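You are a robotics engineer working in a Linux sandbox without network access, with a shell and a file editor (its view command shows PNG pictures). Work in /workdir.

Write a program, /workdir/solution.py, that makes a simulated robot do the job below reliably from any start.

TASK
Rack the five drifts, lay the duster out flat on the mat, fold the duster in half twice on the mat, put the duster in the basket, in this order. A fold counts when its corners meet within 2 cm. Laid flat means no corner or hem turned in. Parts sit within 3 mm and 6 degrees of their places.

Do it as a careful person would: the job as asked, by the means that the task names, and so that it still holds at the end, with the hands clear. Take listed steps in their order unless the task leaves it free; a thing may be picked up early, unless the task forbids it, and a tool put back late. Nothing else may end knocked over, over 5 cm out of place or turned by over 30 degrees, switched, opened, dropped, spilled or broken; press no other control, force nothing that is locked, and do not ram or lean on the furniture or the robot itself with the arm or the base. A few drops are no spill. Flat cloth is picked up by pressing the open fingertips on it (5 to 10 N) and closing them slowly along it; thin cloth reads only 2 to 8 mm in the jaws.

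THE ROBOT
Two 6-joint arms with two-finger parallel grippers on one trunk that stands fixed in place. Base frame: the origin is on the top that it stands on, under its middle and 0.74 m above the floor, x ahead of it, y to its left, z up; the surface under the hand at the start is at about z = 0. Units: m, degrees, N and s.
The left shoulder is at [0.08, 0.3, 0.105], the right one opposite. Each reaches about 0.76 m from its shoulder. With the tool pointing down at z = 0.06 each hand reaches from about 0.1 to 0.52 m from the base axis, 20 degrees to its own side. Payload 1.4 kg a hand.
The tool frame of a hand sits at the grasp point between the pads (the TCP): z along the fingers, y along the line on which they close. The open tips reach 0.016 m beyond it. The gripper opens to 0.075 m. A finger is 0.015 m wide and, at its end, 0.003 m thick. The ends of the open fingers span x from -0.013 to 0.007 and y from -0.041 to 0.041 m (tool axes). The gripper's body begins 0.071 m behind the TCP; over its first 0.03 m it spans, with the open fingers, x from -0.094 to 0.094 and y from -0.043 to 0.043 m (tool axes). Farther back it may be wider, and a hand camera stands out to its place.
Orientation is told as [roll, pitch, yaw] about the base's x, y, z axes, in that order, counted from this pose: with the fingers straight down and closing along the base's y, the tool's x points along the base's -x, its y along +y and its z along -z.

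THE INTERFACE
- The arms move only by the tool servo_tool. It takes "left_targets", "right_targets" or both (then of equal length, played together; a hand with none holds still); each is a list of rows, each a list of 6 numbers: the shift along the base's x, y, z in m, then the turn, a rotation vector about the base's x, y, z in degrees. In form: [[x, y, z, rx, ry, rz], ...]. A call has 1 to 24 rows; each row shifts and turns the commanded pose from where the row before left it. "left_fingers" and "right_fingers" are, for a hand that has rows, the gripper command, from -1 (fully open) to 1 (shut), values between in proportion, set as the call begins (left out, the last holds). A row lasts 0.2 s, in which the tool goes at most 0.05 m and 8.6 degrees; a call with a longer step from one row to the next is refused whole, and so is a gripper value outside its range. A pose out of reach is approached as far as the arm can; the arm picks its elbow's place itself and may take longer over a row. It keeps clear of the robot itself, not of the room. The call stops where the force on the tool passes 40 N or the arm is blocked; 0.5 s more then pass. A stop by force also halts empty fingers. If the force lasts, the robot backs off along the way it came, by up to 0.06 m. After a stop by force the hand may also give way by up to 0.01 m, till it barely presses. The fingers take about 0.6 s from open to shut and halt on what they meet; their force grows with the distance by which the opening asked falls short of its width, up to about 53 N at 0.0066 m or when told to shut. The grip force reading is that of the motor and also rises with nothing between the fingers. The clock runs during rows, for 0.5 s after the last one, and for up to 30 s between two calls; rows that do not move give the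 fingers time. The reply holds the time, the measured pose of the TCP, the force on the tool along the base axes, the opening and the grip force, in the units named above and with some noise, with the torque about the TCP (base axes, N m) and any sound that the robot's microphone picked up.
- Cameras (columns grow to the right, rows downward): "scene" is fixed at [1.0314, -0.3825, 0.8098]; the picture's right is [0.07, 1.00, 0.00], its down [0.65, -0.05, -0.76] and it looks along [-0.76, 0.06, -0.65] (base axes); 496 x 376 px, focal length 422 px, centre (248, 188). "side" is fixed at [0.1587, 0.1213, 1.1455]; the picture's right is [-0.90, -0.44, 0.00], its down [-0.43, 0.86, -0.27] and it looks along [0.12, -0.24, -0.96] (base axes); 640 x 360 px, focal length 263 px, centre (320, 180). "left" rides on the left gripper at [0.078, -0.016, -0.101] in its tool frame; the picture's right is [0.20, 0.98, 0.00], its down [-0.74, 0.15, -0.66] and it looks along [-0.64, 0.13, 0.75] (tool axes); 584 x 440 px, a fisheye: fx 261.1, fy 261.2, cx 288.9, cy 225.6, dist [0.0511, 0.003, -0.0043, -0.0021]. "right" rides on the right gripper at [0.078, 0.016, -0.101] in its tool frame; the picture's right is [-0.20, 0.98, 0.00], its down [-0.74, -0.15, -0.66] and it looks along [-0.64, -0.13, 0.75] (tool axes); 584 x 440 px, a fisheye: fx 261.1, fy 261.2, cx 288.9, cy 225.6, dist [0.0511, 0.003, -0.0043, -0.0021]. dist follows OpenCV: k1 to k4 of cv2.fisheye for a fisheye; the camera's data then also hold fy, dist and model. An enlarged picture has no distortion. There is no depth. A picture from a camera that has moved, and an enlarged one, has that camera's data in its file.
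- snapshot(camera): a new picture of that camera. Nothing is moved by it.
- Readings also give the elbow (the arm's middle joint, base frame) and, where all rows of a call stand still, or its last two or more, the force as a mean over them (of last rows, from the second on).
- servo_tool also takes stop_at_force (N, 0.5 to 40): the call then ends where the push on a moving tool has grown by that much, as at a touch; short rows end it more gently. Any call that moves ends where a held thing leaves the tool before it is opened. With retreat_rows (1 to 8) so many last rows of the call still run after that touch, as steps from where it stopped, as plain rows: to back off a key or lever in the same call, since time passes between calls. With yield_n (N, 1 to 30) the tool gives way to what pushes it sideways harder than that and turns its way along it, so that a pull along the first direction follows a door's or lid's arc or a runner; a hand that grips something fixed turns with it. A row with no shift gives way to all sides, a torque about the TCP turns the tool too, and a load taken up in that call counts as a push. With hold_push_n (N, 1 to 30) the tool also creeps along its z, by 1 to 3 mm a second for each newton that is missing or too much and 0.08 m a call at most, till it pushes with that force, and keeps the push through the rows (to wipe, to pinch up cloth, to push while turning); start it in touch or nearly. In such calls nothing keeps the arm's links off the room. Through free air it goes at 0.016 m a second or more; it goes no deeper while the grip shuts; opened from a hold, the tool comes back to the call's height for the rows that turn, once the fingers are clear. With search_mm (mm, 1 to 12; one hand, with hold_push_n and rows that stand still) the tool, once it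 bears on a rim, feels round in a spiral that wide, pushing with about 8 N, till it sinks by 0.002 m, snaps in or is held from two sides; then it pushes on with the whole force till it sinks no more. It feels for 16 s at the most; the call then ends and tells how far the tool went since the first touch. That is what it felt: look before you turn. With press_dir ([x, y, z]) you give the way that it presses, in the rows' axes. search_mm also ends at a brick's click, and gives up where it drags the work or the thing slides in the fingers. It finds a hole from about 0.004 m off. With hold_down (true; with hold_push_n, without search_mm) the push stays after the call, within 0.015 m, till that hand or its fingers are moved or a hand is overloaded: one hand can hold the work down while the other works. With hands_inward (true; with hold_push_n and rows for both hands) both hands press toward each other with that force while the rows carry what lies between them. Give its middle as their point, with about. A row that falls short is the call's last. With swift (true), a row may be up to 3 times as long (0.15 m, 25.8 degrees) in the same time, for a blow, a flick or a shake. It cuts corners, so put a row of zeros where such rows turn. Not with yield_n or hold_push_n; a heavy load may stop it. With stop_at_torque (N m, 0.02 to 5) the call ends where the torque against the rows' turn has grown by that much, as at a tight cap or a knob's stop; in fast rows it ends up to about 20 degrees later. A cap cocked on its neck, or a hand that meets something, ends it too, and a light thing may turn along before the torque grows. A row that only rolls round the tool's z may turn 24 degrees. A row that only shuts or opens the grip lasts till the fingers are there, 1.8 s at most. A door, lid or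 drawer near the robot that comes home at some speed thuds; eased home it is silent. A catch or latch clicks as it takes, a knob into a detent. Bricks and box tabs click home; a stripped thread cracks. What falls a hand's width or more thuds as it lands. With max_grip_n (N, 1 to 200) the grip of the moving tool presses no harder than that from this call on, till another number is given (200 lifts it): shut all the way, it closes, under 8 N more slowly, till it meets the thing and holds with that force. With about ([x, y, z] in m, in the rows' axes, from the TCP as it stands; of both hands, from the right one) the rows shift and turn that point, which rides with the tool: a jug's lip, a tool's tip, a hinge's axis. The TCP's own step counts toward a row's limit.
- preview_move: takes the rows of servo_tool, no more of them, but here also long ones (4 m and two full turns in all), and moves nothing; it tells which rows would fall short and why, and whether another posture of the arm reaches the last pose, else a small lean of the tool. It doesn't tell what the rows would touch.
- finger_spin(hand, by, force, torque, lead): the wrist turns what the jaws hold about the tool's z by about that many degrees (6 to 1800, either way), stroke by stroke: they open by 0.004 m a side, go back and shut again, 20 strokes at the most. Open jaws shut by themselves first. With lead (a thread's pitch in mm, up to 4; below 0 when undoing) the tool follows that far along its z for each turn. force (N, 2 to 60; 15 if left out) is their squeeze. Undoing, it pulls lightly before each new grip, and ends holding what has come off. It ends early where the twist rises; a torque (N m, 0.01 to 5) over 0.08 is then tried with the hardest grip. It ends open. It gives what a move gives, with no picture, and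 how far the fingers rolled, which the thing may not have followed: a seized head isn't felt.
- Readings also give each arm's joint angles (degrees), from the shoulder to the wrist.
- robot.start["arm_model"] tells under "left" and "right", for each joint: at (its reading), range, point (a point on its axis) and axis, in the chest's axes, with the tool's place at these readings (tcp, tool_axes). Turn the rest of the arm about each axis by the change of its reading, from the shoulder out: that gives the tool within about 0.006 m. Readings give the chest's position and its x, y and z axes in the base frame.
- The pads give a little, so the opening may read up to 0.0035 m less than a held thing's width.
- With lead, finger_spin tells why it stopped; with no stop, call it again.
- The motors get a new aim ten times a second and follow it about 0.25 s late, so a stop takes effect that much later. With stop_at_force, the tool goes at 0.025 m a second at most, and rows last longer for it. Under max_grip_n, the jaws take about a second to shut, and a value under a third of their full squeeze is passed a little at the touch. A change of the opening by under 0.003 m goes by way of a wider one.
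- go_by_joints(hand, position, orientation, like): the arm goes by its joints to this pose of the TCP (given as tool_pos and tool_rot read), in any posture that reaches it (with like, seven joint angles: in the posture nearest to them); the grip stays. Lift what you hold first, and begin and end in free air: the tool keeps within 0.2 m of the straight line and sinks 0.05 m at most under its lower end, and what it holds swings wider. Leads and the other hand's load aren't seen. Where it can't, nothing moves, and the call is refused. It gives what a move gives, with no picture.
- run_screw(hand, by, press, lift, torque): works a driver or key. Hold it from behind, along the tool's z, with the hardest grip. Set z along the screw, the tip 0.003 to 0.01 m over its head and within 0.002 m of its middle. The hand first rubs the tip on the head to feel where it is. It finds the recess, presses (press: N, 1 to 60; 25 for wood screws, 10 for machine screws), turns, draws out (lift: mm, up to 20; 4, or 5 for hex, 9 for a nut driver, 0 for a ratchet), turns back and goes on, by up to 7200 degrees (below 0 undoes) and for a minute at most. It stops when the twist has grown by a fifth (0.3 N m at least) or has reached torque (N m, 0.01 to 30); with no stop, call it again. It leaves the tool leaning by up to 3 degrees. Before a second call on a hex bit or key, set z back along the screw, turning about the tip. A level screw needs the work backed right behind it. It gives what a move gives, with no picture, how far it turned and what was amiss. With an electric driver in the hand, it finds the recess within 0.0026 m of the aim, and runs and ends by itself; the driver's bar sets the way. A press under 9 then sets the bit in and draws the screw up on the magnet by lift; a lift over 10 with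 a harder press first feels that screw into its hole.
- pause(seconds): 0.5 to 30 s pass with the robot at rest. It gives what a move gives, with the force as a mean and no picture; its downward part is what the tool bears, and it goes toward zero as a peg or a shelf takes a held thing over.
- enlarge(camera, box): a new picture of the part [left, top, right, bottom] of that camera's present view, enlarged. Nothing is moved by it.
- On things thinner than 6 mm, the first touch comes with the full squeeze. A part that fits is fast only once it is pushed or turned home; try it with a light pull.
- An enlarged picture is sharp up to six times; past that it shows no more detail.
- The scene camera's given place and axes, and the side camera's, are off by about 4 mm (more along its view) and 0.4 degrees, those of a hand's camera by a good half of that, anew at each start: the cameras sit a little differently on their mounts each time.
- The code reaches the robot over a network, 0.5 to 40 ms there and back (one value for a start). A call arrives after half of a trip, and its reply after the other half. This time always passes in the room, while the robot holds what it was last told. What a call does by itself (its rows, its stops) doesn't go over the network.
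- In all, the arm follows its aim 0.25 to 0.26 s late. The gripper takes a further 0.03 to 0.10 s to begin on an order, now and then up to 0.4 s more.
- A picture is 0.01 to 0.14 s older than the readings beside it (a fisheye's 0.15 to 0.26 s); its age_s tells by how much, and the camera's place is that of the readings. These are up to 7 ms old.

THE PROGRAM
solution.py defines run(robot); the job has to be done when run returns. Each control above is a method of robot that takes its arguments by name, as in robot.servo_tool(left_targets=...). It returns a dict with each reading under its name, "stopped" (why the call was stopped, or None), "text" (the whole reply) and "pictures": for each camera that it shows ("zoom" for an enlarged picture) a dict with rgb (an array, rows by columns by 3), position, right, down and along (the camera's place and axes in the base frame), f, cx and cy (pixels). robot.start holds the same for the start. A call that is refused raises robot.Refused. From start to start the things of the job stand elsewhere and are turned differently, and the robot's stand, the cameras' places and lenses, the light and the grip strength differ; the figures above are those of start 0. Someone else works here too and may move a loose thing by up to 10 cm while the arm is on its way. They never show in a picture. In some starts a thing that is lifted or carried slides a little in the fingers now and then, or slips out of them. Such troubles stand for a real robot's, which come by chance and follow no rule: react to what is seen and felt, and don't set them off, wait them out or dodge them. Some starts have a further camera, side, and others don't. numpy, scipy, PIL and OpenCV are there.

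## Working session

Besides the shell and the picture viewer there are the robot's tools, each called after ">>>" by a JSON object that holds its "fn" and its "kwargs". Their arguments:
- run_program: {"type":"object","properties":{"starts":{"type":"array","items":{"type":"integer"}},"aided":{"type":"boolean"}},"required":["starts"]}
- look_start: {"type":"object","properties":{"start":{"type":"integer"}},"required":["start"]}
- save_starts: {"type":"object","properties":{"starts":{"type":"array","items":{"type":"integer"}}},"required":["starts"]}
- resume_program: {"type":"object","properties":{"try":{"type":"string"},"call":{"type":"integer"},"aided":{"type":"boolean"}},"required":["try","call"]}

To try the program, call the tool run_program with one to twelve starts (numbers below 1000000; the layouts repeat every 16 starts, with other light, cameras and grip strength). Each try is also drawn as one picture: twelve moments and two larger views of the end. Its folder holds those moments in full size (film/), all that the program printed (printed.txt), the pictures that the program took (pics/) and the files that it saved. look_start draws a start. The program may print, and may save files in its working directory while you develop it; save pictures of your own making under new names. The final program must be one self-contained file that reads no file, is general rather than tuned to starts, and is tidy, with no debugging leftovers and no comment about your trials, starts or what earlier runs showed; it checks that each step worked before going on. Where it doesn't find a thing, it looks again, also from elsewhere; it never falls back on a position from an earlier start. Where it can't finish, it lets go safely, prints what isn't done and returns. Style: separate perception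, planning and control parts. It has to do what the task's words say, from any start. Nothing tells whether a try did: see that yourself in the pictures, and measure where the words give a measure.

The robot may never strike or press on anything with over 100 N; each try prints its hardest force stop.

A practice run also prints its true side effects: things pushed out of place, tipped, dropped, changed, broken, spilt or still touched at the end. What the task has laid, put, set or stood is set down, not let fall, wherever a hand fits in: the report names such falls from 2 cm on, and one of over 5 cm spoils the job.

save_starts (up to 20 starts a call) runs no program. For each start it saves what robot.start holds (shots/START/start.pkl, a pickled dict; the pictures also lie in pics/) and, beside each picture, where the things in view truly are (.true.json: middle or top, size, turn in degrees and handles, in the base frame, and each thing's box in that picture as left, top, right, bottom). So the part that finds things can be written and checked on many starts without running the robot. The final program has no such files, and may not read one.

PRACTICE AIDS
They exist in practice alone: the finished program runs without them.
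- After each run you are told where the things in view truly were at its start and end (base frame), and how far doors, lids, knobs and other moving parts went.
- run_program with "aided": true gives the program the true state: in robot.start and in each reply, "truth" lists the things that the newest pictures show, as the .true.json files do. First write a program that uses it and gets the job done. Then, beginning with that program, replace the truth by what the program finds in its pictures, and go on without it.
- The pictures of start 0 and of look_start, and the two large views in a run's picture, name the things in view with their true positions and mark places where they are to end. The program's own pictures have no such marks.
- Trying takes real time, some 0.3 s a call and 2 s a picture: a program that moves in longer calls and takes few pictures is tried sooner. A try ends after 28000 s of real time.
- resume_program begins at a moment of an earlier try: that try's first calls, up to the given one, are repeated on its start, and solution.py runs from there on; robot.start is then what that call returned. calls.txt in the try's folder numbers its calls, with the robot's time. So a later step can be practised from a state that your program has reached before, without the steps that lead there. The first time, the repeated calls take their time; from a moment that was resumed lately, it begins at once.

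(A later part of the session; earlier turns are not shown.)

View /workdir/my/m.png

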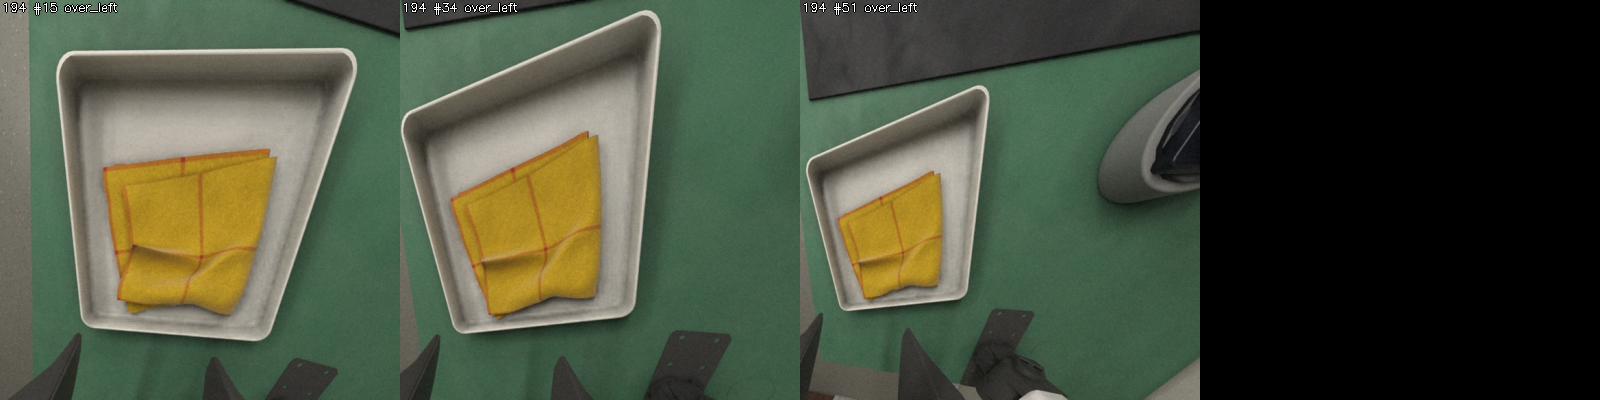

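```bash
cd /workdir; ./var n8 "modes=[('left',dict(mix=-0.3,close=0.026,back=0.012,lean=l,push=3,share=0.2,windup=0.003,look=True,opening=0.055)) for l in (-3.3,-1.5)]"
```

```text
(no output)
```

>>> {"fn": "resume_program", "kwargs": {"try": "174_start194", "call": 465, "aided": true}}

```text
start 194: the program ran to its end; ended at 633 s after 49 calls; force stops 0; side effects: none; picture: runs/175_start194/film.png
truly, at the start (base frame, m): red bearing drift middle [0.355, -0.641, 0.025], turned 169.0 degrees; purple bearing drift middle [0.279, -0.804, 0.025], turned -100.0 degrees; blue bearing drift middle [0.417, -0.64, 0.025], turned -56.0 degrees; green bearing drift middle [0.401, -0.736, 0.025], turned -115.0 degrees; orange bearing drift middle [0.352, -0.593, 0.025], turned -52.0 degrees; duster middle [0.257, -0.333, 0.027], its own corners [[0.227, -0.379, 0.005], [0.162, -0.323, 0.005], [0.284, -0.336, 0.065], [0.33, -0.383, 0.004]], 20% lying open; mat top [0.22, -0.3, 0.003], turned 90.0 degrees; cloth basket top [0.294, 0.088, 0.004], turned 102.0 degrees; basket middle [0.294, 0.088, 0.02], turned 102.0 degrees; clipboard middle [-0.105, -0.72, 0.009], turned 176.0 degrees
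truly, at the end (base frame, m): red bearing drift middle [0.227, -0.683, 0.033], turned 155.0 degrees; purple bearing drift middle [0.227, -0.635, 0.033], turned -94.0 degrees; blue bearing drift middle [0.227, -0.587, 0.033], turned -73.0 degrees; green bearing drift middle [0.175, -0.663, 0.033], turned -140.0 degrees; orange bearing drift middle [0.175, -0.607, 0.033], turned -53.0 degrees; duster middle [0.311, 0.1, 0.01], its own corners [[0.405, 0.058, 0.008], [0.4, 0.058, 0.007], [0.4, 0.059, 0.005], [0.395, 0.066, 0.02]], 25% lying open; mat top [0.22, -0.3, 0.003], turned 90.0 degrees; cloth basket top [0.294, 0.088, 0.004], turned 102.0 degrees; basket middle [0.294, 0.088, 0.02], turned 102.0 degrees
real 64 cpu 4
```

```bash
cd /workdir; ./rl 5 350
```

```text
11:14:20
#8] basket gap 22 sb -16 B [2,-1,1] C [0,10,3] D [-18,-9,6] D-C [-17,-19,3] max 26
#9] nudge left [8.1, 24.2] [43.0, 33.0, 86.0, 64.0, 88.0, -53.0]
#16] down 0 F [-0.8, -1.5, 7.6] tilt -3.3 B [2,-1,1] C [0,10,1] D [-18,-9,5] D-C [-17,-19,4] max 26
#19] step 3 F [-4.8, 1.1, 2.4] tilt -3.3 B [2,-1,1] C [-2,10,1] D [-16,0,19] D-C [-14,-10,18] max 25
#21] step 7 F [-4.2, 2.4, 3.4] tilt -3.5 B [1,-1,1] C [-2,10,1] D [-15,1,19] D-C [-14,-9,18] max 24
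#28] basket gap 10 sb -10 B [2,-2,1] C [0,12,1] D [-15,1,14] D-C [-15,-10,13] max 23
#28] nudge left [6.3, 16.3] [43.0, 34.0, 84.0, 63.0, 89.0, -47.0]
#37] down 0 F [0.1, 0.1, 6.1] tilt -2.5 B [2,-2,1] C [0,11,0] D [-15,0,9] D-C [-14,-11,9] max 20
#40] step 4 F [-2.7, 1.0, 4.4] tilt -2.8 B [2,-1,1] C [0,9,0] D [-14,0,11] D-C [-14,-9,11] max 20
#42] step 8 F [-4.2, 2.0, 3.3] tilt -2.8 B [2,-2,1] C [2,10,0] D [-11,2,14] D-C [-13,-8,14] max 21
#49] basket gap 6 sb -8 B [1,0,2] C [3,4,3] D [-8,-2,15] D-C [-11,-6,12] max 18
#49] SAY real 64 cpu 4
```

View /workdir/my/m.png

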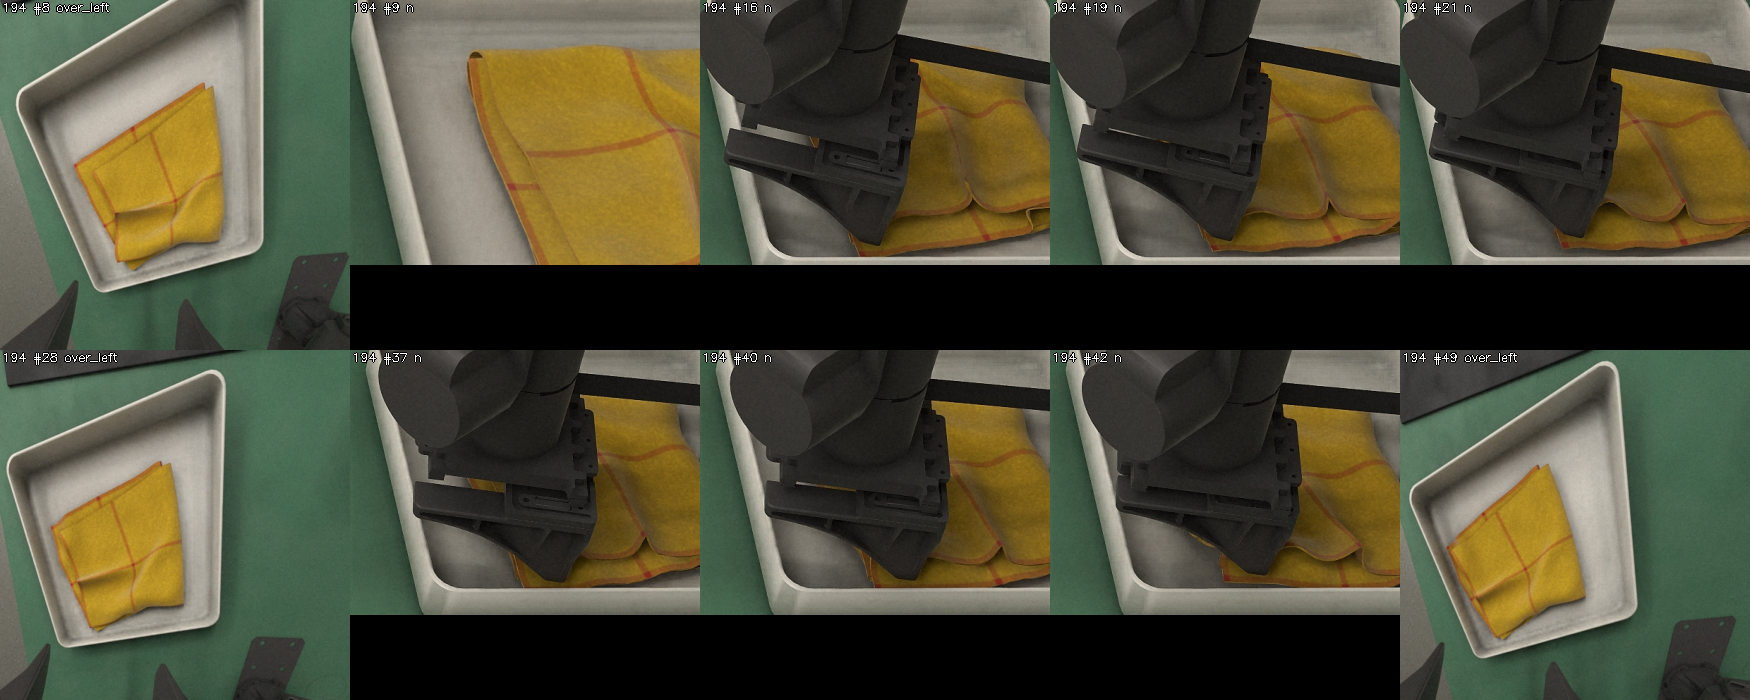

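```bash
cd /workdir; wc -l src/*.py; cat src/82_duster.py; cat src/90_run.py
```

```text
   240 src/10_geometry.py
   150 src/20_views.py
   241 src/30_mat.py
   206 src/40_drifts.py
   305 src/45_duster.py
   136 src/60_paths.py
   110 src/62_drift_plans.py
   342 src/64_cloth_plans.py
   195 src/70_control.py
   163 src/80_racking.py
   354 src/82_duster.py
    24 src/90_run.py
  2466 total


# ======================================================================================
# The job: the duster
# ======================================================================================

PINCH_PUSH = {"hold_push_n": 8, "press_dir": [0, 0, -1]}
PAT_PUSH = {"hold_push_n": 6, "press_dir": [0, 0, -1]}
NUDGE_PUSH = {"hold_push_n": 4, "press_dir": [0, 0, -1]}
STROKE_STOOP = {RIGHT: 1.0, LEFT: 2.4}
SCOOP_WINDUP, NUDGE_WINDUP = 0.013, {RIGHT: 0.009, LEFT: 0.005}
FOUR_LAYERS = 0.0025, 0.0055
CLOSE_GAP, WIDEST_GAP = 0.0135, 0.0175
CARRY = 0.14
TUCK_HEIGHT = 0.017
MOST_ATTEMPTS, MOST_PACKS, MOST_MOVES = 14, 5, 60


class Dusting:
    """Lays the duster flat on the mat, folds it twice and puts it in the basket."""

    def __init__(self, rig, mat, rack):
        self.rig, self.mat, self.rack = rig, mat, rack
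        mat.neighbours = racked_heads(rack)
        self.random = np.random.default_rng(0)
        self.views, self.basket, self.doubted = [], None, np.full(2, np.inf)
        self.holding, self.history, self.flaws = set(), ["start"], []

    def run(self):
        for _ in range(MOST_ATTEMPTS):
            self.flaws = []
            try:
                self.stow(self.take_up(self.fold_again(self.fold(self.flatten()))))
            except Mishap as mishap:
                self.recover_from(mishap)
                continue
            if self.flaws:
                raise GiveUp(f"the duster is in the basket, but {self.flaws[-1]}")
            return
        raise GiveUp("the duster would not stay folded")

    def insist(self, condition, flaw):
        """Has the duster folded anew unless the condition holds; after many foldings the flaw is only noted."""
        need(condition or self.history.count("second fold") >= MOST_PACKS, flaw)
        if not condition:
            self.flaws.append(flaw)

    def recover_from(self, mishap):
        print(f"The duster: {mishap}.")
        self.free_hands()

    # ---------------------------------------------------------------- looking

    def glance(self, level=CLOTH_LEVEL, reach=0.25):
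        """The duster's outline as the cameras show it from where they are, or None."""
        middle = at_height(self.mat.frame.centre + [0.04, reach - 0.25], 0.0)
        self.views = [self.rig.look_closer(camera, middle, reach) for camera in self.rig.fixed]
        self.views += [self.rig.look(hand) for hand in HANDS if self.rig.pose(hand).at(TIP)[2] > 0.06]
        return find_duster(self.views, self.mat, self.rack, level)

    def outline(self, level=CLOTH_LEVEL):
        return need(self.glance(level), "it was lost from sight")

    def survey(self, level=CLOTH_LEVEL):
        """Finds the basket and the duster's outline, with both hands out of the way."""
        rig = self.rig
        for left, right, reach in ((lookout(LEFT, self.mat), lookout(RIGHT, self.mat), 0.25),
                                   (overlooking(LEFT, 20), overlooking(RIGHT, 35), 0.42),
                                   (lookout(LEFT, self.mat), overlooking(RIGHT, -30), 0.42)):
            rig.withdraw({LEFT: left, RIGHT: right})
            outline = self.glance(level, reach)
            self.basket = find_basket(self.views + list(map(rig.look, rig.fixed)), self.mat)
            if self.basket and outline and outline.tips and (reach > 0.25 or self.mat.beyond(outline.middle) < 0):
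                return outline
        raise GiveUp("the duster was not found" if self.basket else "the basket was not found")

    def inspect(self, hand, frame):
        """The pack that lies about at this frame, as the hand's camera shows it from above."""
        rig, aside = self.rig, overlooking(LEFT, 45) if hand == RIGHT else lookout(RIGHT, self.mat)
        rig.withdraw({hand: inspecting(hand, frame.centre, aside), OTHER[hand]: aside})
        self.views = [rig.look_closer(camera, at_height(frame.centre, 0.0), 0.14) for camera in (*rig.fixed, hand)]
        return need(find_pack(find_duster(self.views[-1:], self.mat, self.rack, FOLDED_LEVEL), frame.yaw), "it does not lie folded")

    def check_unmoved(self, outline):
        """Makes sure that the duster is still within this outline; a doubt that a second look has cleared is not raised again."""
        view = self.rig.look_closer(next(iter(self.rig.fixed)), at_height(outline.middle, 0.0), 0.28)
        if length(outline.middle - self.doubted) > 0.005 and has_moved(self.views[0], view, self.mat):
            self.doubted = outline.middle
            raise Mishap("it is not where it was")

    # ---------------------------------------------------------------- handling

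    def holds(self, hand):
        return 0.0004 < self.rig.opening(hand) < 0.02

    def hover_over(self, poses, opening):
        need(self.rig.travel({hand: within_reach(hand, pose.moved(0.045 * UP)) for hand, pose in poses.items()}, opening), "the way was blocked")
        for hand in poses:
            self.rig.look(hand)

    def touch_down(self, poses, opening=None):
        self.rig.line(shifted(poses, 0.015 * UP), opening=opening)
        self.rig.settle(shifted(poses, 0.013 * UP), within=0.003, tries=2)
        need(self.rig.line(shifted(poses, -0.004 * UP), speed=CREEP, free=False), "the hand did not get down to it")

    def shut_on_cloth(self, hands):
        """Presses the open fingertips down and shuts them along the cloth."""
        self.rig.hold(hands, rows=5, **PINCH_PUSH)
        self.rig.hold(hands, rows=6, opening=0.0, **PINCH_PUSH)
        self.holding.update(hands)
        self.lift(hands, 0.025, opening=0.0)

    def lift(self, hands, height, opening=None):
        goals = {hand: self.rig.pose(hand).moved(height * UP) for hand in hands}
        self.rig.line(goals, opening=opening)
        self.rig.settle(goals, within=0.012, tries=2)

    def centre_on_line(self, poses):
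        """Sets the open fingertips down anew until a line of the check runs midway between them."""
        rig = self.rig
        for _ in range(4):
            offsets = {hand: line_offset(rig.look_closer(hand, rig.pose(hand).at(TIP), 0.05), rig.pose(hand), rig.opening(hand))
                       for hand in poses}
            poses = {hand: pose.moved(offsets[hand] * pose.axes[:, 1]) for hand, pose in poses.items() if abs(offsets[hand]) > 0.002}
            if not poses:
                return
            self.touch_down(poses)

    def pinch(self, grips, outline, on_line=False):
        """Takes hold of the cloth; a hand that misses tries once more, a little farther in."""
        self.hover_over({hand: grip.pose for hand, grip in grips.items()}, JAW_SPAN)
        self.check_unmoved(outline)
        for deeper in (0.0, 0.007):
            poses = {hand: grip.pose.moved(at_height(deeper * grip.tip.inward, 0.0)) for hand, grip in grips.items()}
            self.touch_down(poses, {hand: grips[hand].opening + deeper for hand in poses})
            if on_line:
                self.centre_on_line(poses)
            self.shut_on_cloth(poses)
            grips = {hand: grip for hand, grip in grips.items() if not self.holds(hand)}
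            if not grips:
                return
        raise Mishap("the fingers missed it")

    def carry(self, *stretches):
        for stations in stretches:
            need(self.rig.line(*stations, speed=CARRY, opening=0.0), "the move was cut short")
            need(all(map(self.holds, self.holding)), "it slipped out of the fingers")

    def release(self, hands, opening=0.05):
        """Opens the fingers just above the cloth and draws them back."""
        rig = self.rig
        poses = {hand: rig.pose(hand) for hand in hands}
        rig.hold(poses, rows=2, opening={hand: min(opening, 0.016 / (abs(pose.axes[2, 1]) + 1e-3)) for hand, pose in poses.items()})
        back = {hand: pose.moved(0.01 * UP - 0.025 * pose.axes[:, 2]) for hand, pose in poses.items()}
        rig.line(back, shifted(back, 0.03 * UP), speed=2 * CREEP)
        self.holding -= set(poses)

    def free_hands(self):
        """Lowers whatever the hands still hold onto the mat and opens them."""
        rig = self.rig
        self.holding = set(filter(self.holds, self.holding))
        tips = {hand: rig.pose(hand).at(TIP) for hand in self.holding}
        if not tips:
            return
        middle = np.mean(list(tips.values()), axis=0)
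        if middle[2] > 0.07 or middle[0] > self.mat.table_rim - 0.05:
            for hand in set(HANDS) - self.holding:
                rig.travel({hand: lookout(hand, self.mat)}, opening=JAW_SPAN)
            above = shifted({hand: rig.pose(hand) for hand in tips}, max(0.12 - middle[2], 0.0) * UP)
            rig.line(above, shifted(above, at_height(flat_place(self.mat) + [-0.01, 0.05] - middle[:2], 0.15 * (middle[2] < 0.12))))
        for z, speed in ((0.05, SLOW), (0.025, CREEP)):
            rig.line({hand: set_lower(hand, rig.pose(hand), z) for hand in tips}, speed=speed)
        self.release(tips)

    def touch(self, spots):
        poses = pressing({hand: at_height(spot, CLOTH_LEVEL) for hand, spot in spots.items()}, self.rig.poses())
        self.hover_over(poses, 0.01)
        self.touch_down(poses)

    def pat(self, hand, spot):
        """Flattens what a pinch has raised."""
        self.touch({hand: spot})
        self.rig.hold([hand], rows=6, **PAT_PUSH)
        self.lift([hand], 0.05)

    def smooth(self, outline):
        """Brushes the corners that curl up outwards and presses them down."""
        rig = self.rig
        for corner in curled_corners(outline):
            start, end = smoothing(corner)
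            self.hover_over(start, 0.01)
            for station in (start, end):
                rig.line(station, speed=2 * CREEP)
                rig.settle(station, tries=2)
            rig.line(shifted(end, -0.009 * UP), speed=CREEP, free=False)
            rig.hold([RIGHT], rows=10, **PAT_PUSH)
            self.lift([RIGHT], 0.05)

    def bear_down(self, paths):
        """Leads the hands along their paths, a little below the height at which their fingertips have come to rest."""
        levels = {hand: self.rig.pose(hand).at(TIP)[2] for hand in paths}
        paths = {hand: [stooping(hand, pose.moved((levels[hand] - pose.at(TIP)[2]) * UP), STROKE_STOOP[hand]) for pose in path]
                 for hand, path in paths.items()}
        need(self.rig.move(paths, 2 * CREEP, free=False, onward=True), "the stroke was cut short")
        return {hand: path[-1] for hand, path in paths.items()}

    def stroke(self, starts, ends):
        """Presses shut fingertips on the cloth and draws it along the mat, each hand from its start to its end.

        The soft wrists lag behind; they catch up as the fingers are slowly taken off.
        """
        rig = self.rig
        self.touch(starts)
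        goals = pressing({hand: rig.pose(hand).at(TIP) + at_height(ends[hand] - starts[hand], 0.0) for hand in starts}, rig.poses())
        paths = steered({hand: [rig.pose(hand)] * 2 + straight(hand, rig.pose(hand), goal, count=9) for hand, goal in goals.items()}, rig.poses())
        for first, last in ((0, 1), (1, 4), (4, 7), (7, 10)):
            told = self.bear_down({hand: path[first:last + 1] for hand, path in paths.items()})
        rig.move({hand: [pose, stooping(hand, pose.moved(0.005 * UP), -2 * STROKE_STOOP[hand])] for hand, pose in told.items()},
                 CREEP / 5, free=False, onward=True)
        self.lift(starts, 0.05)

    def nudge(self, hand, pack):
        """Draws the pack's top layer over lower ones that stick out: one finger stays put and pins them, the other closes in."""
        rig, (pose, shift) = self.rig, nudging(hand, pack)
        self.hover_over({hand: pose}, JAW_SPAN)
        self.check_unmoved(pack.outline)
        self.touch_down({hand: pose}, NUDGE_OPENING)
        rig.hold([hand], rows=5, **NUDGE_PUSH)
        rig.hold([hand], rows=2, shift=NUDGE_WINDUP[hand] * unit(shift), **NUDGE_PUSH)
        for share in (0.5, 1.0):
            rig.hold([hand], rows=2, opening=NUDGE_OPENING - share * length(shift), shift=0.27 * shift, **NUDGE_PUSH)
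        self.lift([hand], 0.05)

    def scoop(self, pack):
        """Takes all the layers at the first crease: one finger stays put and pins them, the other turns them up against it."""
        rig, pose = self.rig, scooping(pack)
        inward = -unit(pose.axes[:2, 1])
        self.hover_over({RIGHT: pose}, JAW_SPAN)
        self.check_unmoved(pack.outline)
        self.touch_down({RIGHT: pose}, SCOOP_OPENING)
        pin = pose.at(TIP)[:2] @ inward + SCOOP_OPENING / 2
        rig.hold([RIGHT], rows=5, **PINCH_PUSH)
        rig.hold([RIGHT], rows=2, shift=SCOOP_WINDUP * inward, **PINCH_PUSH)
        for opening in np.linspace(SCOOP_OPENING, 0.029, 5)[1:]:
            lag = pin - opening / 2 - rig.pose(RIGHT).at(TIP)[:2] @ inward
            rig.hold([RIGHT], opening=opening, shift=np.clip(lag, 0.003, 0.012) * inward, **PINCH_PUSH)
        self.shut_on_cloth([RIGHT])
        need(FOUR_LAYERS[0] < rig.opening(RIGHT) < FOUR_LAYERS[1], "the fingers did not take its four layers")

    # ---------------------------------------------------------------- the steps

    def let_hang(self):
        """Lets the held hem fall open over the table's rim, provided that enough lies on the table to bear it."""
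        self.release([RIGHT])
        self.rig.travel({RIGHT: lookout(RIGHT, self.mat)}, opening=JAW_SPAN)
        outline = self.glance()
        need(outline and outline.area * np.mean(outline.cells[:, 0] < self.mat.table_rim - 0.12) > 0.11, "too little of it lies on the table")
        self.release([LEFT])

    def flatten(self):
        """Moves the duster until it lies flat on the mat. Returns its outline."""
        history, passed_over = self.history, np.full(2, np.inf)
        for _ in range(MOST_MOVES):
            outline = self.survey()
            try:
                move = turning_over(outline, history, self.mat)
                if not move and needs_drawing_back(outline, history, self.mat):
                    history.append("back")
                    self.stroke(*drawing_back(outline, self.mat))
                    continue
                if not move and history[-1] != "smooth" and curled_corners(outline):
                    history.append("smooth")
                    self.smooth(outline)
                    continue
                if is_spread(outline) and lies_right_way(outline) and self.mat.beyond(outline.rim).max() <= MOST_OVERHANG:
                    return outline
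                tip = tip_to_unfold(outline, history, self.mat) or tip_to_draw(outline, history, passed_over, self.mat, self.basket, self.random)
                move = move or next_laying(outline, history, self.mat) or drawing_out(tip, self.mat)
                history.append(move.kind)
                passed_over = move.grips[min(move.grips)].spot
                self.pinch(move.grips, outline)
                self.carry(*move.stretches)
                passed_over = self.rig.pose(min(move.grips)).at(TIP)[:2]
                if passed_over[0] > self.mat.table_rim:
                    self.let_hang()
                else:
                    self.release(move.grips)
            except Mishap as mishap:
                self.recover_from(mishap)
        raise GiveUp("the duster would not lie flat")

    def fold(self, flat):
        """Folds the flat duster in half; the right hand keeps its hold on the crease. Returns the left open corner."""
        move = need(first_fold(flat, self.mat), "its middle was not found")
        self.history.append(move.kind)
        self.pinch(move.grips, flat, on_line=True)
        self.carry(*move.stretches)
        self.release([LEFT])
        self.rig.withdraw({LEFT: lookout(LEFT, self.mat)})
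        outline = self.outline()
        need(layer_shift(outline) < 0.0075, "the first fold is not true")
        need(max(map(outline.height_at, (-45, 45))) < TUCK_HEIGHT, "a corner is tucked in")
        return open_corner(outline)

    def fold_again(self, corner):
        """Turns the right half over onto the left one, and lays it down anew until their corners meet. Returns the pack."""
        self.history.append("second fold")
        correction = np.zeros(2)
        for rise in (TURNING_OVER, TURNING_BACK, TURNING_BACK):
            for stations in second_fold(rise, corner, correction):
                self.carry(stations)
                self.rig.look(RIGHT)
                self.rig.settle(stations[-1], within=0.004, tries=1)
            miss = overshoot(self.outline(FOLDED_LEVEL), corner)
            if length(miss) < 0.0075:
                break
            correction -= np.clip(0.65 * miss, -0.012, 0.012)
        self.release([RIGHT], 0.02)
        self.pat(RIGHT, corner.to_base([-0.02, -0.018]))
        pack = self.square_up(RIGHT, Frame(corner.to_base([-CHECK, -CHECK]), corner.yaw))
        self.insist(pack.gap_to(corner.centre) < 0.02, "its halves do not lie on each other")
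        return pack

    def square_up(self, hand, frame):
        """Evens out the layers of the pack that lies about at this frame, and makes sure that it is true. Returns it."""
        pack = self.inspect(hand, frame)
        for most in (CLOSE_GAP, WIDEST_GAP - 0.001, WIDEST_GAP):
            if most < pack.gap < 0.045 and pack.outline.margins(pack.top).max() > 0.006:
                self.nudge(hand, pack)
                pack = self.inspect(hand, pack.frame)
        self.insist(pack.gap < WIDEST_GAP, "its corners do not meet")
        return pack

    def take_up(self, pack):
        """Takes hold of the pack. Returns it as it lay at that time."""
        for _ in range(3):
            try:
                self.scoop(pack)
                return pack
            except Mishap as mishap:
                self.recover_from(mishap)
            pack = self.square_up(RIGHT, Frame(self.survey(FOLDED_LEVEL).middle, pack.frame.yaw))
        raise Mishap("it could not be picked up folded")

    def stow(self, pack):
        """Tows the pack into the basket and makes sure that it is still true."""
        rig, grip = self.rig, self.rig.pose(RIGHT)
        basket = need(find_basket(list(map(rig.look, (*rig.fixed, LEFT))), self.mat), "the basket was lost from sight")
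        self.carry(stowing(grip, pack.top.corner.point, basket))
        turned = bearing(rig.pose(RIGHT).axes[:, 1]) - bearing(grip.axes[:, 1])
        self.release([RIGHT], 0.025)
        pack = self.square_up(LEFT, Frame(basket.frame.centre, pack.frame.yaw + turned))
        need(basket.beyond(pack.outline.rim).max() < 0.01, "it does not lie in the basket")
        self.insist(pack.setback < 0.0095, "its halves have slid apart")


# ======================================================================================
# The job as a whole
# ======================================================================================


def run(robot):
    rig, steps, undone = Rig(robot), [], ["racking the drifts", "folding the duster and putting it in the basket"]
    try:
        rack = search_for(rig, Rack, FOOT[RIGHT] + [0.18, -0.3], 0.24, (-88, -40, -65))
        steps.append(Racking(rig, rack))
        steps[-1].run()
        undone.pop(0)
        steps.append(Dusting(rig, search_for(rig, Mat, FOOT[RIGHT] + [0.16, 0.05], 0.35, (-47, 0, 30)), rack))
        steps[-1].run()
        undone[0] = "keeping the drifts in the rack"
        steps.reverse()
        steps[-1].run()
        print("Done: the drifts are racked and the folded duster lies in the basket.")
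    except (GiveUp, Mishap, robot.Refused) as trouble:
        print(f"Not done: {' and '.join(undone)} ({trouble}).")
        for step in steps[-1:]:
            step.free_hands()
```

```bash
cd /workdir; cat src/64_cloth_plans.py
```

```text
# ======================================================================================
# Planning: how to hold and lay the duster
# ======================================================================================

LOOKOUT = {RIGHT: [-47, -40, 112, 79, 74, 105], LEFT: [43, 0, 70, 65, 57, 58]}
STROKE_YAW = {RIGHT: 30.0, LEFT: -10.0}
RELEASE_HEIGHT = 0.012
STROKE_MARGIN, STROKE_SPREAD, STROKE_LAG = 0.038, 0.004, {RIGHT: 0.025, LEFT: 0.036}
FOOT_SPARE = 0.138
OVERHANG, MOST_OVERHANG = 0.025, 0.035
# For the point midway between the hands: x and y from the flat duster's place, z, and the fingers' forward lean.
COURSES = {
    "diagonal": [(-0.115, -0.01, 0.28, 0), (-0.1, -0.01, 0.22, 0), (-0.02, -0.01, 0.15, 0), (0.095, -0.01, 0.05, 0), (0.13, -0.01, RELEASE_HEIGHT, 0)],
    "edge": [(-0.07, -0.005, 0.335, 0), (-0.052, -0.005, 0.28, 0), (0.055, 0.0, 0.21, 0), (0.185, 0.015, 0.07, 0), (0.222, 0.02, 0.03, 0)],
    "hem": [(-0.07, -0.005, 0.295, 0), (-0.052, -0.005, 0.265, 0), (0.05, 0.0, 0.195, 0), (0.18, 0.015, 0.07, 0), (0.214, 0.02, 0.03, 0)],
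    "fold": [(0.18, 0.0, 0.19, 0), (0.177, 0.0, 0.155, 0), (0.12, 0.0, 0.122, 10), (0.07, 0.0, 0.085, 20), (0.005, 0.0, 0.04, 30),
             (-0.022, 0.0, RELEASE_HEIGHT, 30)],
}
FOLD_LEAD, FOLD_DEPTH, FOLD_OPENING = {RIGHT: -0.0035, LEFT: -0.001}, {RIGHT: 0.004, LEFT: 0.014}, 0.046
# For the right fingertips in the second fold: x and y from the left open corner, z, their yaw, their lean and its bearing.
TURNING_OVER = [(-0.114, -0.255, 0.09, -53, 0, 0), (-0.064, -0.22, 0.135, -25, 10, 0)]
TURNING_BACK = [(-0.099, -0.065, 0.075, 65, 25, 60), (-0.054, -0.115, 0.13, 30, 15, 30)]
OVERHEAD = [(-0.029, -0.168, 0.153, 5, 15, 0), (-0.016, -0.115, 0.16, 22, 15, 20), (-0.019, -0.065, 0.155, 24, 15, 30)]
LANDING = [(-0.018, -0.051, 0.132, 24, 15, 30)]
LOWERING = [(-0.061, -0.047, 0.115, 48, 20, 50), (-0.101, -0.045, 0.078, 70, 25, 60), (-0.125, -0.036, 0.018, 90, 30, 30)]
SCOOP_OPENING, SCOOP_DEPTH = 0.068, 0.058
NUDGE_OPENING, NUDGE_LEAN = 0.06, 4.7
TOW_HEIGHT = 0.06


def lookout(hand, mat):
    """A pose from which the hand's camera overlooks the mat."""
    aside = mat.frame.centre[1] - FOOT[RIGHT][1] + 0.02 if hand == LEFT else 0.0
    return tool_pose(hand, LOOKOUT[hand]).moved(np.array([0.0, aside, 0.0]))


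def inspecting(hand, place, other):
    """A pose from which the hand's camera looks down on this place, past the fingertips; `other` is the other hand's pose."""
    yaw, forward, aside = box_points(range(0, 360, 10), range(-12, 13, 4), range(-36, 37, 4)).T
    axes = leaning(aside, yaw + 90) @ leaning(forward, yaw) @ attitude(yaw)
    camera = at_height(place - column(0.34 * np.tan(np.radians(forward + 12))) * heading(yaw), 0.34)
    options = Pose.placing(camera_parts(hand)[0].mean(axis=0), camera, axes)
    return options.item(np.argmin(30 * (hardship(hand, options) + crowding({hand: options, OTHER[hand]: other})) + 5 * forward + np.abs(aside)))


def flat_place(mat):
    """Where the duster is to lie flat: at the mat's far edge, ahead of the right arm's foot."""
    play = (mat.size - DUSTER_SIDE) / 2 + [0.0, 0.004]
    return np.clip(FOOT[RIGHT] + [1.0, 0.02], mat.frame.centre - play, mat.frame.centre + play)


class Grip(NamedTuple):
    """How a hand pinches the cloth at a tip of its outline."""
    tip: Tip
    pose: Pose
    opening: float
    cost: float

    @property
    def yaw(self):
        return bearing(self.pose.axes[:, 1]) - 90

    @property
    def spot(self):
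        return self.pose.at(TIP)[:2]


def grip_at(hand, tip, mat, other, aim):
    """The best pinch at a tip: where the arm can, and always at a straight side, the jaws close along the rim.

    `other` is the other hand's pose; `aim` is the yaw that suits the move to come.
    """
    off, lean, _ = box_points(range(0, 360, 10 if tip.cover < 0.5 else 180), range(-20, 41, 5), (0,)).T
    yaw, askew = bearing(tip.inward) + off, np.abs(wrap(off, 180)) / 90
    spots = tip.point + column(0.022 + 0.009 * askew) * tip.inward
    options = Pose.placing(TIP, at_height(spots, CLOTH_LEVEL + 0.0001 * np.abs(lean)), attitude(yaw, lean))
    hindered = 1000 * np.maximum(WANTED_CLEARANCE - clearance(hand, options, JAW_SPAN, mat.neighbours), 0.0)
    cost = (30 * (hardship(hand, options) + hardship(hand, options.moved(0.03 * UP)) + crowding({hand: options, OTHER[hand]: other}) + hindered)
            + 70 * askew + 0.7 * np.abs(lean) + 0.1 * sideways(hand, options) + 0.3 * np.abs(wrap(yaw - aim)))
    best = cost.argmin()
    return Grip(tip, options.item(best), 0.055 + 0.017 * askew[best], cost[best])


def grips_at(tips, mat, aims):
    """The best pinches of both hands at once, each at its tip."""
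    pairs = []
    for first, second in (HANDS, HANDS[::-1]):
        grip = grip_at(first, tips[first], mat, lookout(second, mat).moved(UP), aims[first])
        pairs.append({first: grip, second: grip_at(second, tips[second], mat, grip.pose, aims[second])})
    return min(pairs, key=cost_of)


def cost_of(grips):
    return sum(grip.cost for grip in grips.values())


def holding_at(hand, xy, z, yaw, lean=0.0, towards=0.0):
    return holding_pose(hand, at_height(xy, z), leaning(lean, towards) @ attitude(yaw))


def set_lower(hand, pose, z):
    """The pose that has the fingertips no higher than z, and the hand upright enough to keep off the table."""
    lean = np.degrees(np.arccos(np.clip(-pose.axes[2, 2], -1, 1)))
    return holding_pose(hand, np.minimum(pose.at(TIP), [np.inf, np.inf, z]), leaning(min(30 - lean, 0), bearing(pose.axes[:, 2])) @ pose.axes)


class Move(NamedTuple):
    """A way to move the duster: pinches, then stretches of stations, each a pose for every hand that holds."""
    kind: str
    grips: dict
    stretches: list


def tip_to_unfold(outline, history, mat):
    """The upper layer's corner, if the duster has just been folded twice and lies on the mat or in the basket; or None."""
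    crossing = history[-1] == "second fold" and outline.crossing_near(outline.middle, outline.yaw() - 90 * (mat.beyond(outline.middle) > 0))
    return crossing.corner.deeper(0.025) if crossing else None


def tip_to_draw(outline, history, passed_over, mat, basket, random):
    """The tip that is most likely a corner and can be pinched, unless it is near the point to be passed over.

    Where the duster may still be doubled, the pinch is set farther in, which parts the layers.
    """
    def doubt(tip):
        hindered = (max(0.16 - length(tip.point - FOOT[RIGHT]), 0.0) + max(tip.point[0] - mat.table_rim + 0.03, 0.0)
                    + max(0.045 - abs(basket.beyond(tip.point + 0.022 * tip.inward)), 0.0)
                    + sum(max(0.07 - length(tip.point - ball[:2]), 0.0) for ball in mat.neighbours))
        return (tip.cover - 0.5 * length(tip.point - outline.middle) + 0.02 * random.normal()
                + 0.3 * (length(tip.point - passed_over) < 0.08) + 10 * hindered)

    tip = min([*outline.tips, Tip(outline.middle, unit(FOOT[RIGHT] - outline.middle))], key=doubt)
    doubled = outline.area > 0.25 and ("second fold" in history[-2:] or history[-4:].count("tip") == 4 and len(history) % 3 == 0)
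    return tip.deeper(0.035 * doubled)


def drawing_out(tip, mat):
    """The move that hangs the duster from one tip and trails it across the mat, which draws out the opposite corner."""
    start, end = mat.frame.centre + [0.15, -0.33], mat.frame.centre + [0.01, 0.17]
    yaw = max(bearing(start - end), arm_bearing(RIGHT, end) - 100)
    grip = grip_at(RIGHT, tip, mat, lookout(LEFT, mat), bearing(tip.inward))
    above = (grip.spot + mat.frame.centre + [0.15, -0.1]) / 2
    up = [(above, 0.25, (wrap(grip.yaw) + yaw) / 2), (start + [0.0, 0.1], 0.42, yaw), (start, 0.45, yaw)]
    down = [(start + share * (end - start), z, yaw) for share, z in ((0.08, 0.37), (0.45, 0.16), (0.85, 0.04), (1.0, RELEASE_HEIGHT))]
    return Move("tip", {RIGHT: grip}, [[{RIGHT: holding_at(RIGHT, *station)} for station in way] for way in (up, down)])


def swivel_for(left, right):
    """The turn that brings two points side by side before the robot."""
    return wrap(90 - bearing(left - right))


def laying(kind, grips, span, place):
    """The move that hangs the duster between both hands and trails it onto the mat along the course of its kind."""
    left, right = grips[LEFT].spot, grips[RIGHT].spot
    swivel, middle, apart = swivel_for(left, right), (left + right) / 2, length(left - right)

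    def station(centre, z, lean=0.0, share=1.0):
        half = heading(90 - (1 - share) * swivel) * min(span, apart + share * (span - apart)) / 2
        return {hand: holding_at(hand, centre - MIRROR[hand] * half, z, grip.yaw + share * swivel, lean) for hand, grip in grips.items()}

    top, *rest = np.array(COURSES[kind]) + np.append(place, [0, 0])
    up = [station(middle + share * (top[:2] - middle), rise * top[2], 0.0, share) for share, rise in ((0.2, 0.45), (0.6, 0.85), (1.0, 1.0))]
    return Move(kind, grips, [up, [station(point[:2], *point[2:]) for point in rest]])


def best_grips(pairs, mat):
    """The best pinches at one of these pairs of tips, each given as left, right and an extra cost; or None."""
    options = []
    for left, right, extra in pairs:
        swivel = swivel_for(left.point, right.point)
        if abs(swivel) < 70 and max(left.point[0], right.point[0]) < mat.table_rim - 0.01:
            grips = grips_at({LEFT: left, RIGHT: right}, mat, {LEFT: -60 - swivel, RIGHT: -30 - swivel})
            if cost_of(grips) < 250:
                options.append((cost_of(grips) + extra, grips))
    return min(options, key=lambda option: option[0], default=(0, None))[1]


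def span_of(grips):
    return length(grips[LEFT].spot - grips[RIGHT].spot)


def laying_by_diagonal(outline, mat):
    """The move that lays the duster as a triangle, held by two opposite corners, or None."""
    grips = best_grips([(left, right, 0) for left, right in itertools.permutations(outline.tips, 2)
                        if length(left.point - right.point) > 0.365 and max(left.cover, right.cover) < 0.36], mat)
    return grips and laying("diagonal", grips, min(span_of(grips) + 0.015, 0.385), flat_place(mat))


def laying_by_edge(outline, mat):
    """The move that opens a triangle, held by one of its ends and by the upper layer at its apex, or None."""
    apex, pairs = outline.tip_towards(180), []
    crossing = outline.corner_crossing(apex.point, bearing(-apex.inward))
    for end in outline.tips if crossing else []:
        bend, misfit = outline.bend_between(apex, end), length(apex.point - end.point) - DUSTER_SIDE
        if -0.07 < misfit < 0.025 and end.cover < 0.36 and bend < 0.03:
            held_hem, side_hem = sorted(-crossing.ways, key=lambda way: way @ (apex.point - end.point))
            pair = Tip(crossing.corner.point + 0.045 * side_hem, held_hem).deeper(0.005), end
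            pairs.append((*sorted(pair, key=lambda tip: -tip.point[1]), 4000 * bend + 2000 * abs(misfit)))
    grips = best_grips(pairs, mat)
    return grips and laying("edge", grips, min(span_of(grips) + 0.01, 0.265), flat_place(mat))


def laying_by_hem(outline, mat, turned_over):
    """The move that lays an open duster anew, held at both sides by its far hem or, to turn it over, by its near one; or None."""
    left, right = (outline.tip_towards(side * (135 if turned_over else 45)).point for side in (1, -1))
    along = unit(left - right)
    onward = across(-along if turned_over else along)

    def side_tip(corner, inward):
        spot = corner + (0.04 + max(corner[0] - mat.table_rim + 0.04, FOOT[RIGHT][0] + 0.072 - corner[0], 0.0)) * onward
        return Tip(outline.nearest_inside(spot, 0.02) - 0.02 * inward, inward)

    grips = best_grips([(side_tip(left, -along), side_tip(right, along), 0)], mat) if 0.22 < length(left - right) < 0.34 else None
    return grips and laying("hem", grips, min(span_of(grips) + 0.035, 0.272), flat_place(mat))


def since(history, *kinds):
    """The moves that came after the last one of these kinds."""
    return list(itertools.takewhile(lambda kind: kind not in kinds, reversed(history)))


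def turning_over(outline, history, mat):
    """The move that turns over a duster that has been laid open the wrong way up, or None."""
    just_laid = set(since(history, "edge", "hem")) <= {"back"} and history[-4:].count("hem") < 4
    return laying_by_hem(outline, mat, True) if just_laid and outline.area > 0.55 and not lies_right_way(outline) else None


def next_laying(outline, history, mat):
    """The move with both hands that opens the duster further after moves of these kinds, or None.

    Laying it anew by its hem is worth while as long as it gets more open each time.
    """
    least_area = [0.6, 0.85, 0.93, 0.97, 0.97, np.inf][since(history, "tip", "diagonal", "fold").count("hem")]
    if history[-1] == "fold" or outline.area > least_area and np.mean(outline.rim[:, 0] > mat.table_rim - 0.005) < 0.15:
        return laying_by_hem(outline, mat, False)
    if history[-1] == "diagonal":
        return laying_by_edge(outline, mat)
    return laying_by_diagonal(outline, mat)


def needs_drawing_back(outline, history, mat):
    """Whether a duster that has just been laid open lies too far beyond the mat's edge."""
    strokes = since(history, "edge", "hem")
    allowed = MOST_OVERHANG if strokes and not is_spread(outline) else OVERHANG
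    return strokes in ([], ["back"], ["back", "back"]) and outline.area > 0.4 and mat.beyond(outline.rim).max() > allowed


def pressing(spots, resting):
    """The poses in which these hands press their shut fingertips on the cloth, each at its spot."""
    paths = steered({hand: [holding_pose(hand, spot, attitude(STROKE_YAW[hand]))] for hand, spot in spots.items()}, resting)
    return {hand: path[0] for hand, path in paths.items()}


def drawing_back(outline, mat):
    """Where the hands press on a duster that lies too far out, and where they draw it, which it follows with some lag.

    They keep away from a corner that is turned in and from the right arm's foot, and draw the hem taut between them.
    """
    frame = Frame(outline.middle, outline.yaw())
    low, high = np.percentile(frame.to_local(outline.rim), [5, 95], axis=0)
    frame.centre = frame.to_base([low[0] + DUSTER_SIDE / 2, (low[1] + high[1]) / 2])
    starts, ends = {}, {}
    for hand in HANDS:
        side = np.array([0.0, -MIRROR[hand]])
        missing = length(outline.rim - frame.to_base(DUSTER_SIDE / 2 * (side - [1.0, 0.0]))).min()
        starts[hand] = outline.nearest_inside(frame.to_base([STROKE_MARGIN - DUSTER_SIDE / 2, 0.0] + np.clip(0.155 - 1.5 * missing, 0.07, 0.135) * side), 0.02)
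        ends[hand] = flat_place(mat) + frame.to_local(starts[hand]) + STROKE_SPREAD * side - [STROKE_LAG[hand], 0.0]
    ahead, aside = ends[RIGHT] - FOOT[RIGHT]
    short = max(np.sqrt(max(FOOT_SPARE ** 2 - aside ** 2, 0.0)) - ahead, 0.0)
    return starts, {hand: end + [short, 0.0] for hand, end in ends.items()}


def smoothing(corner):
    """Stations that lead the right fingertips out over a corner, just above the cloth."""
    spots = [corner.point + depth * corner.inward for depth in (0.055, 0.009)]
    return [{RIGHT: holding_at(RIGHT, spot, CLOTH_LEVEL + 0.005, arm_bearing(RIGHT, spot))} for spot in spots]


def first_fold(outline, mat):
    """The move that lifts a flat duster by the middles of two sides and lays the hanging halves on each other, or None."""
    frame, tips = Frame(outline.middle, outline.yaw()), {}
    for hand in HANDS:
        crossing = outline.crossing_near(frame.to_base([0.0, -MIRROR[hand] * CHECK]), frame.yaw)
        if crossing is None:
            return None
        start, outward = crossing.point + FOLD_LEAD[hand] * crossing.ways[0], -MIRROR[hand] * crossing.ways[1]
        tips[hand] = Tip(start + outline.extent(start, outward) * outward, -outward).deeper(FOLD_DEPTH[hand])
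    grips = {hand: grip._replace(opening=FOLD_OPENING) for hand, grip in grips_at(tips, mat, {LEFT: -90, RIGHT: -90}).items()}
    return laying("fold", grips, span_of(grips) + 0.003, flat_place(mat))


def second_fold(rise, corner, correction):
    """Stretches that turn the right half over like a page, until it hangs above the left open corner, and lay it down from there.

    The corner is a frame along the duster's sides. The correction sets how far the half is drawn back, and how far to the side it lands.
    """
    return [[{RIGHT: holding_at(RIGHT, corner.to_base([x, y] + correction * [1.0, min(z / 0.13, 1.0)]), z, corner.yaw + yaw, lean, corner.yaw + towards)}
             for x, y, z, yaw, lean, towards in way] for way in (rise + OVERHEAD, LANDING, LOWERING)]


def nudging(hand, pack):
    """How to even out the hem at which lower layers stick out most: a pose, and how far to draw the top layer.

    In this pose one fingertip pins what sticks out. The other just brushes the top layer; pressed on it, it would take two along.
    """
    margins, corners = pack.outline.margins(pack.top), pack.corners
    hem = margins.argmax()
    way, other = pack.top.ways[[hem, 1 - hem]]
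    slant = np.clip(-corners[corners[:, hem].argmax(), 1 - hem] / margins[hem], 0.1, 0.6)
    towards = bearing(way - slant * other)
    pin = pack.top.corner.point - (0.035 + 0.025 * slant) * other + (margins[hem] - 0.005) * way
    spot = at_height(pin - (NUDGE_OPENING / 2 + 0.0015) * heading(towards), CLOTH_LEVEL)
    options = (Pose.placing(TIP, spot, leaning(-NUDGE_LEAN, towards) @ attitude(towards + side)) for side in (-90, 90))
    pose = within_reach(hand, min(options, key=lambda pose: abs(joint_angles(hand, pose)[5])))
    return pose, np.clip(margins[hem] + 0.004, 0.014, 0.028) * heading(towards)


def scooping(pack):
    """The pose in which one right fingertip stands on the mat before the first crease, and the other on the pack."""
    yaw = pack.frame.yaw
    within = Frame(pack.outline.middle, yaw).to_base([0.0, 0.015])
    spot = within - (pack.outline.extent(within, -heading(yaw)) - SCOOP_DEPTH + SCOOP_OPENING / 2) * heading(yaw)
    return within_reach(RIGHT, Pose.placing(TIP, at_height(spot, CLOTH_LEVEL), leaning(4.5, yaw) @ attitude(yaw + 90)))


def stowing(pose, corner, basket):
    """Stations that tow the folded duster, held at this pose, into the basket.

    The hand keeps low, where the layers stay together, and turns so that the open corner trails behind it.
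    """
    start, entry = pose.at(TIP)[:2], Frame(basket.frame.centre, 75 + wrap(basket.frame.yaw + 15, 90))
    marks = [start, start + 0.1 * heading(125), entry.to_base([-0.09, -0.09]), entry.to_base([0.042, -0.008])]
    trailing, yaw = length(start - corner), bearing(pose.axes[:, 1]) - 90 - bearing(start - corner)
    stations = []
    for point in BPoly(np.array(marks)[:, None], [0, 1])(np.linspace(0, 1, 13)[1:]):
        corner = point + trailing * unit(corner - point)
        z = min(np.interp(basket.beyond(point), [0.01, 0.12], [TOW_HEIGHT, 0.03]), 0.018 + 1.3 * length(point - marks[-1]))
        stations.append({RIGHT: holding_at(RIGHT, point, z, yaw + bearing(point - corner))})
    return stations
```

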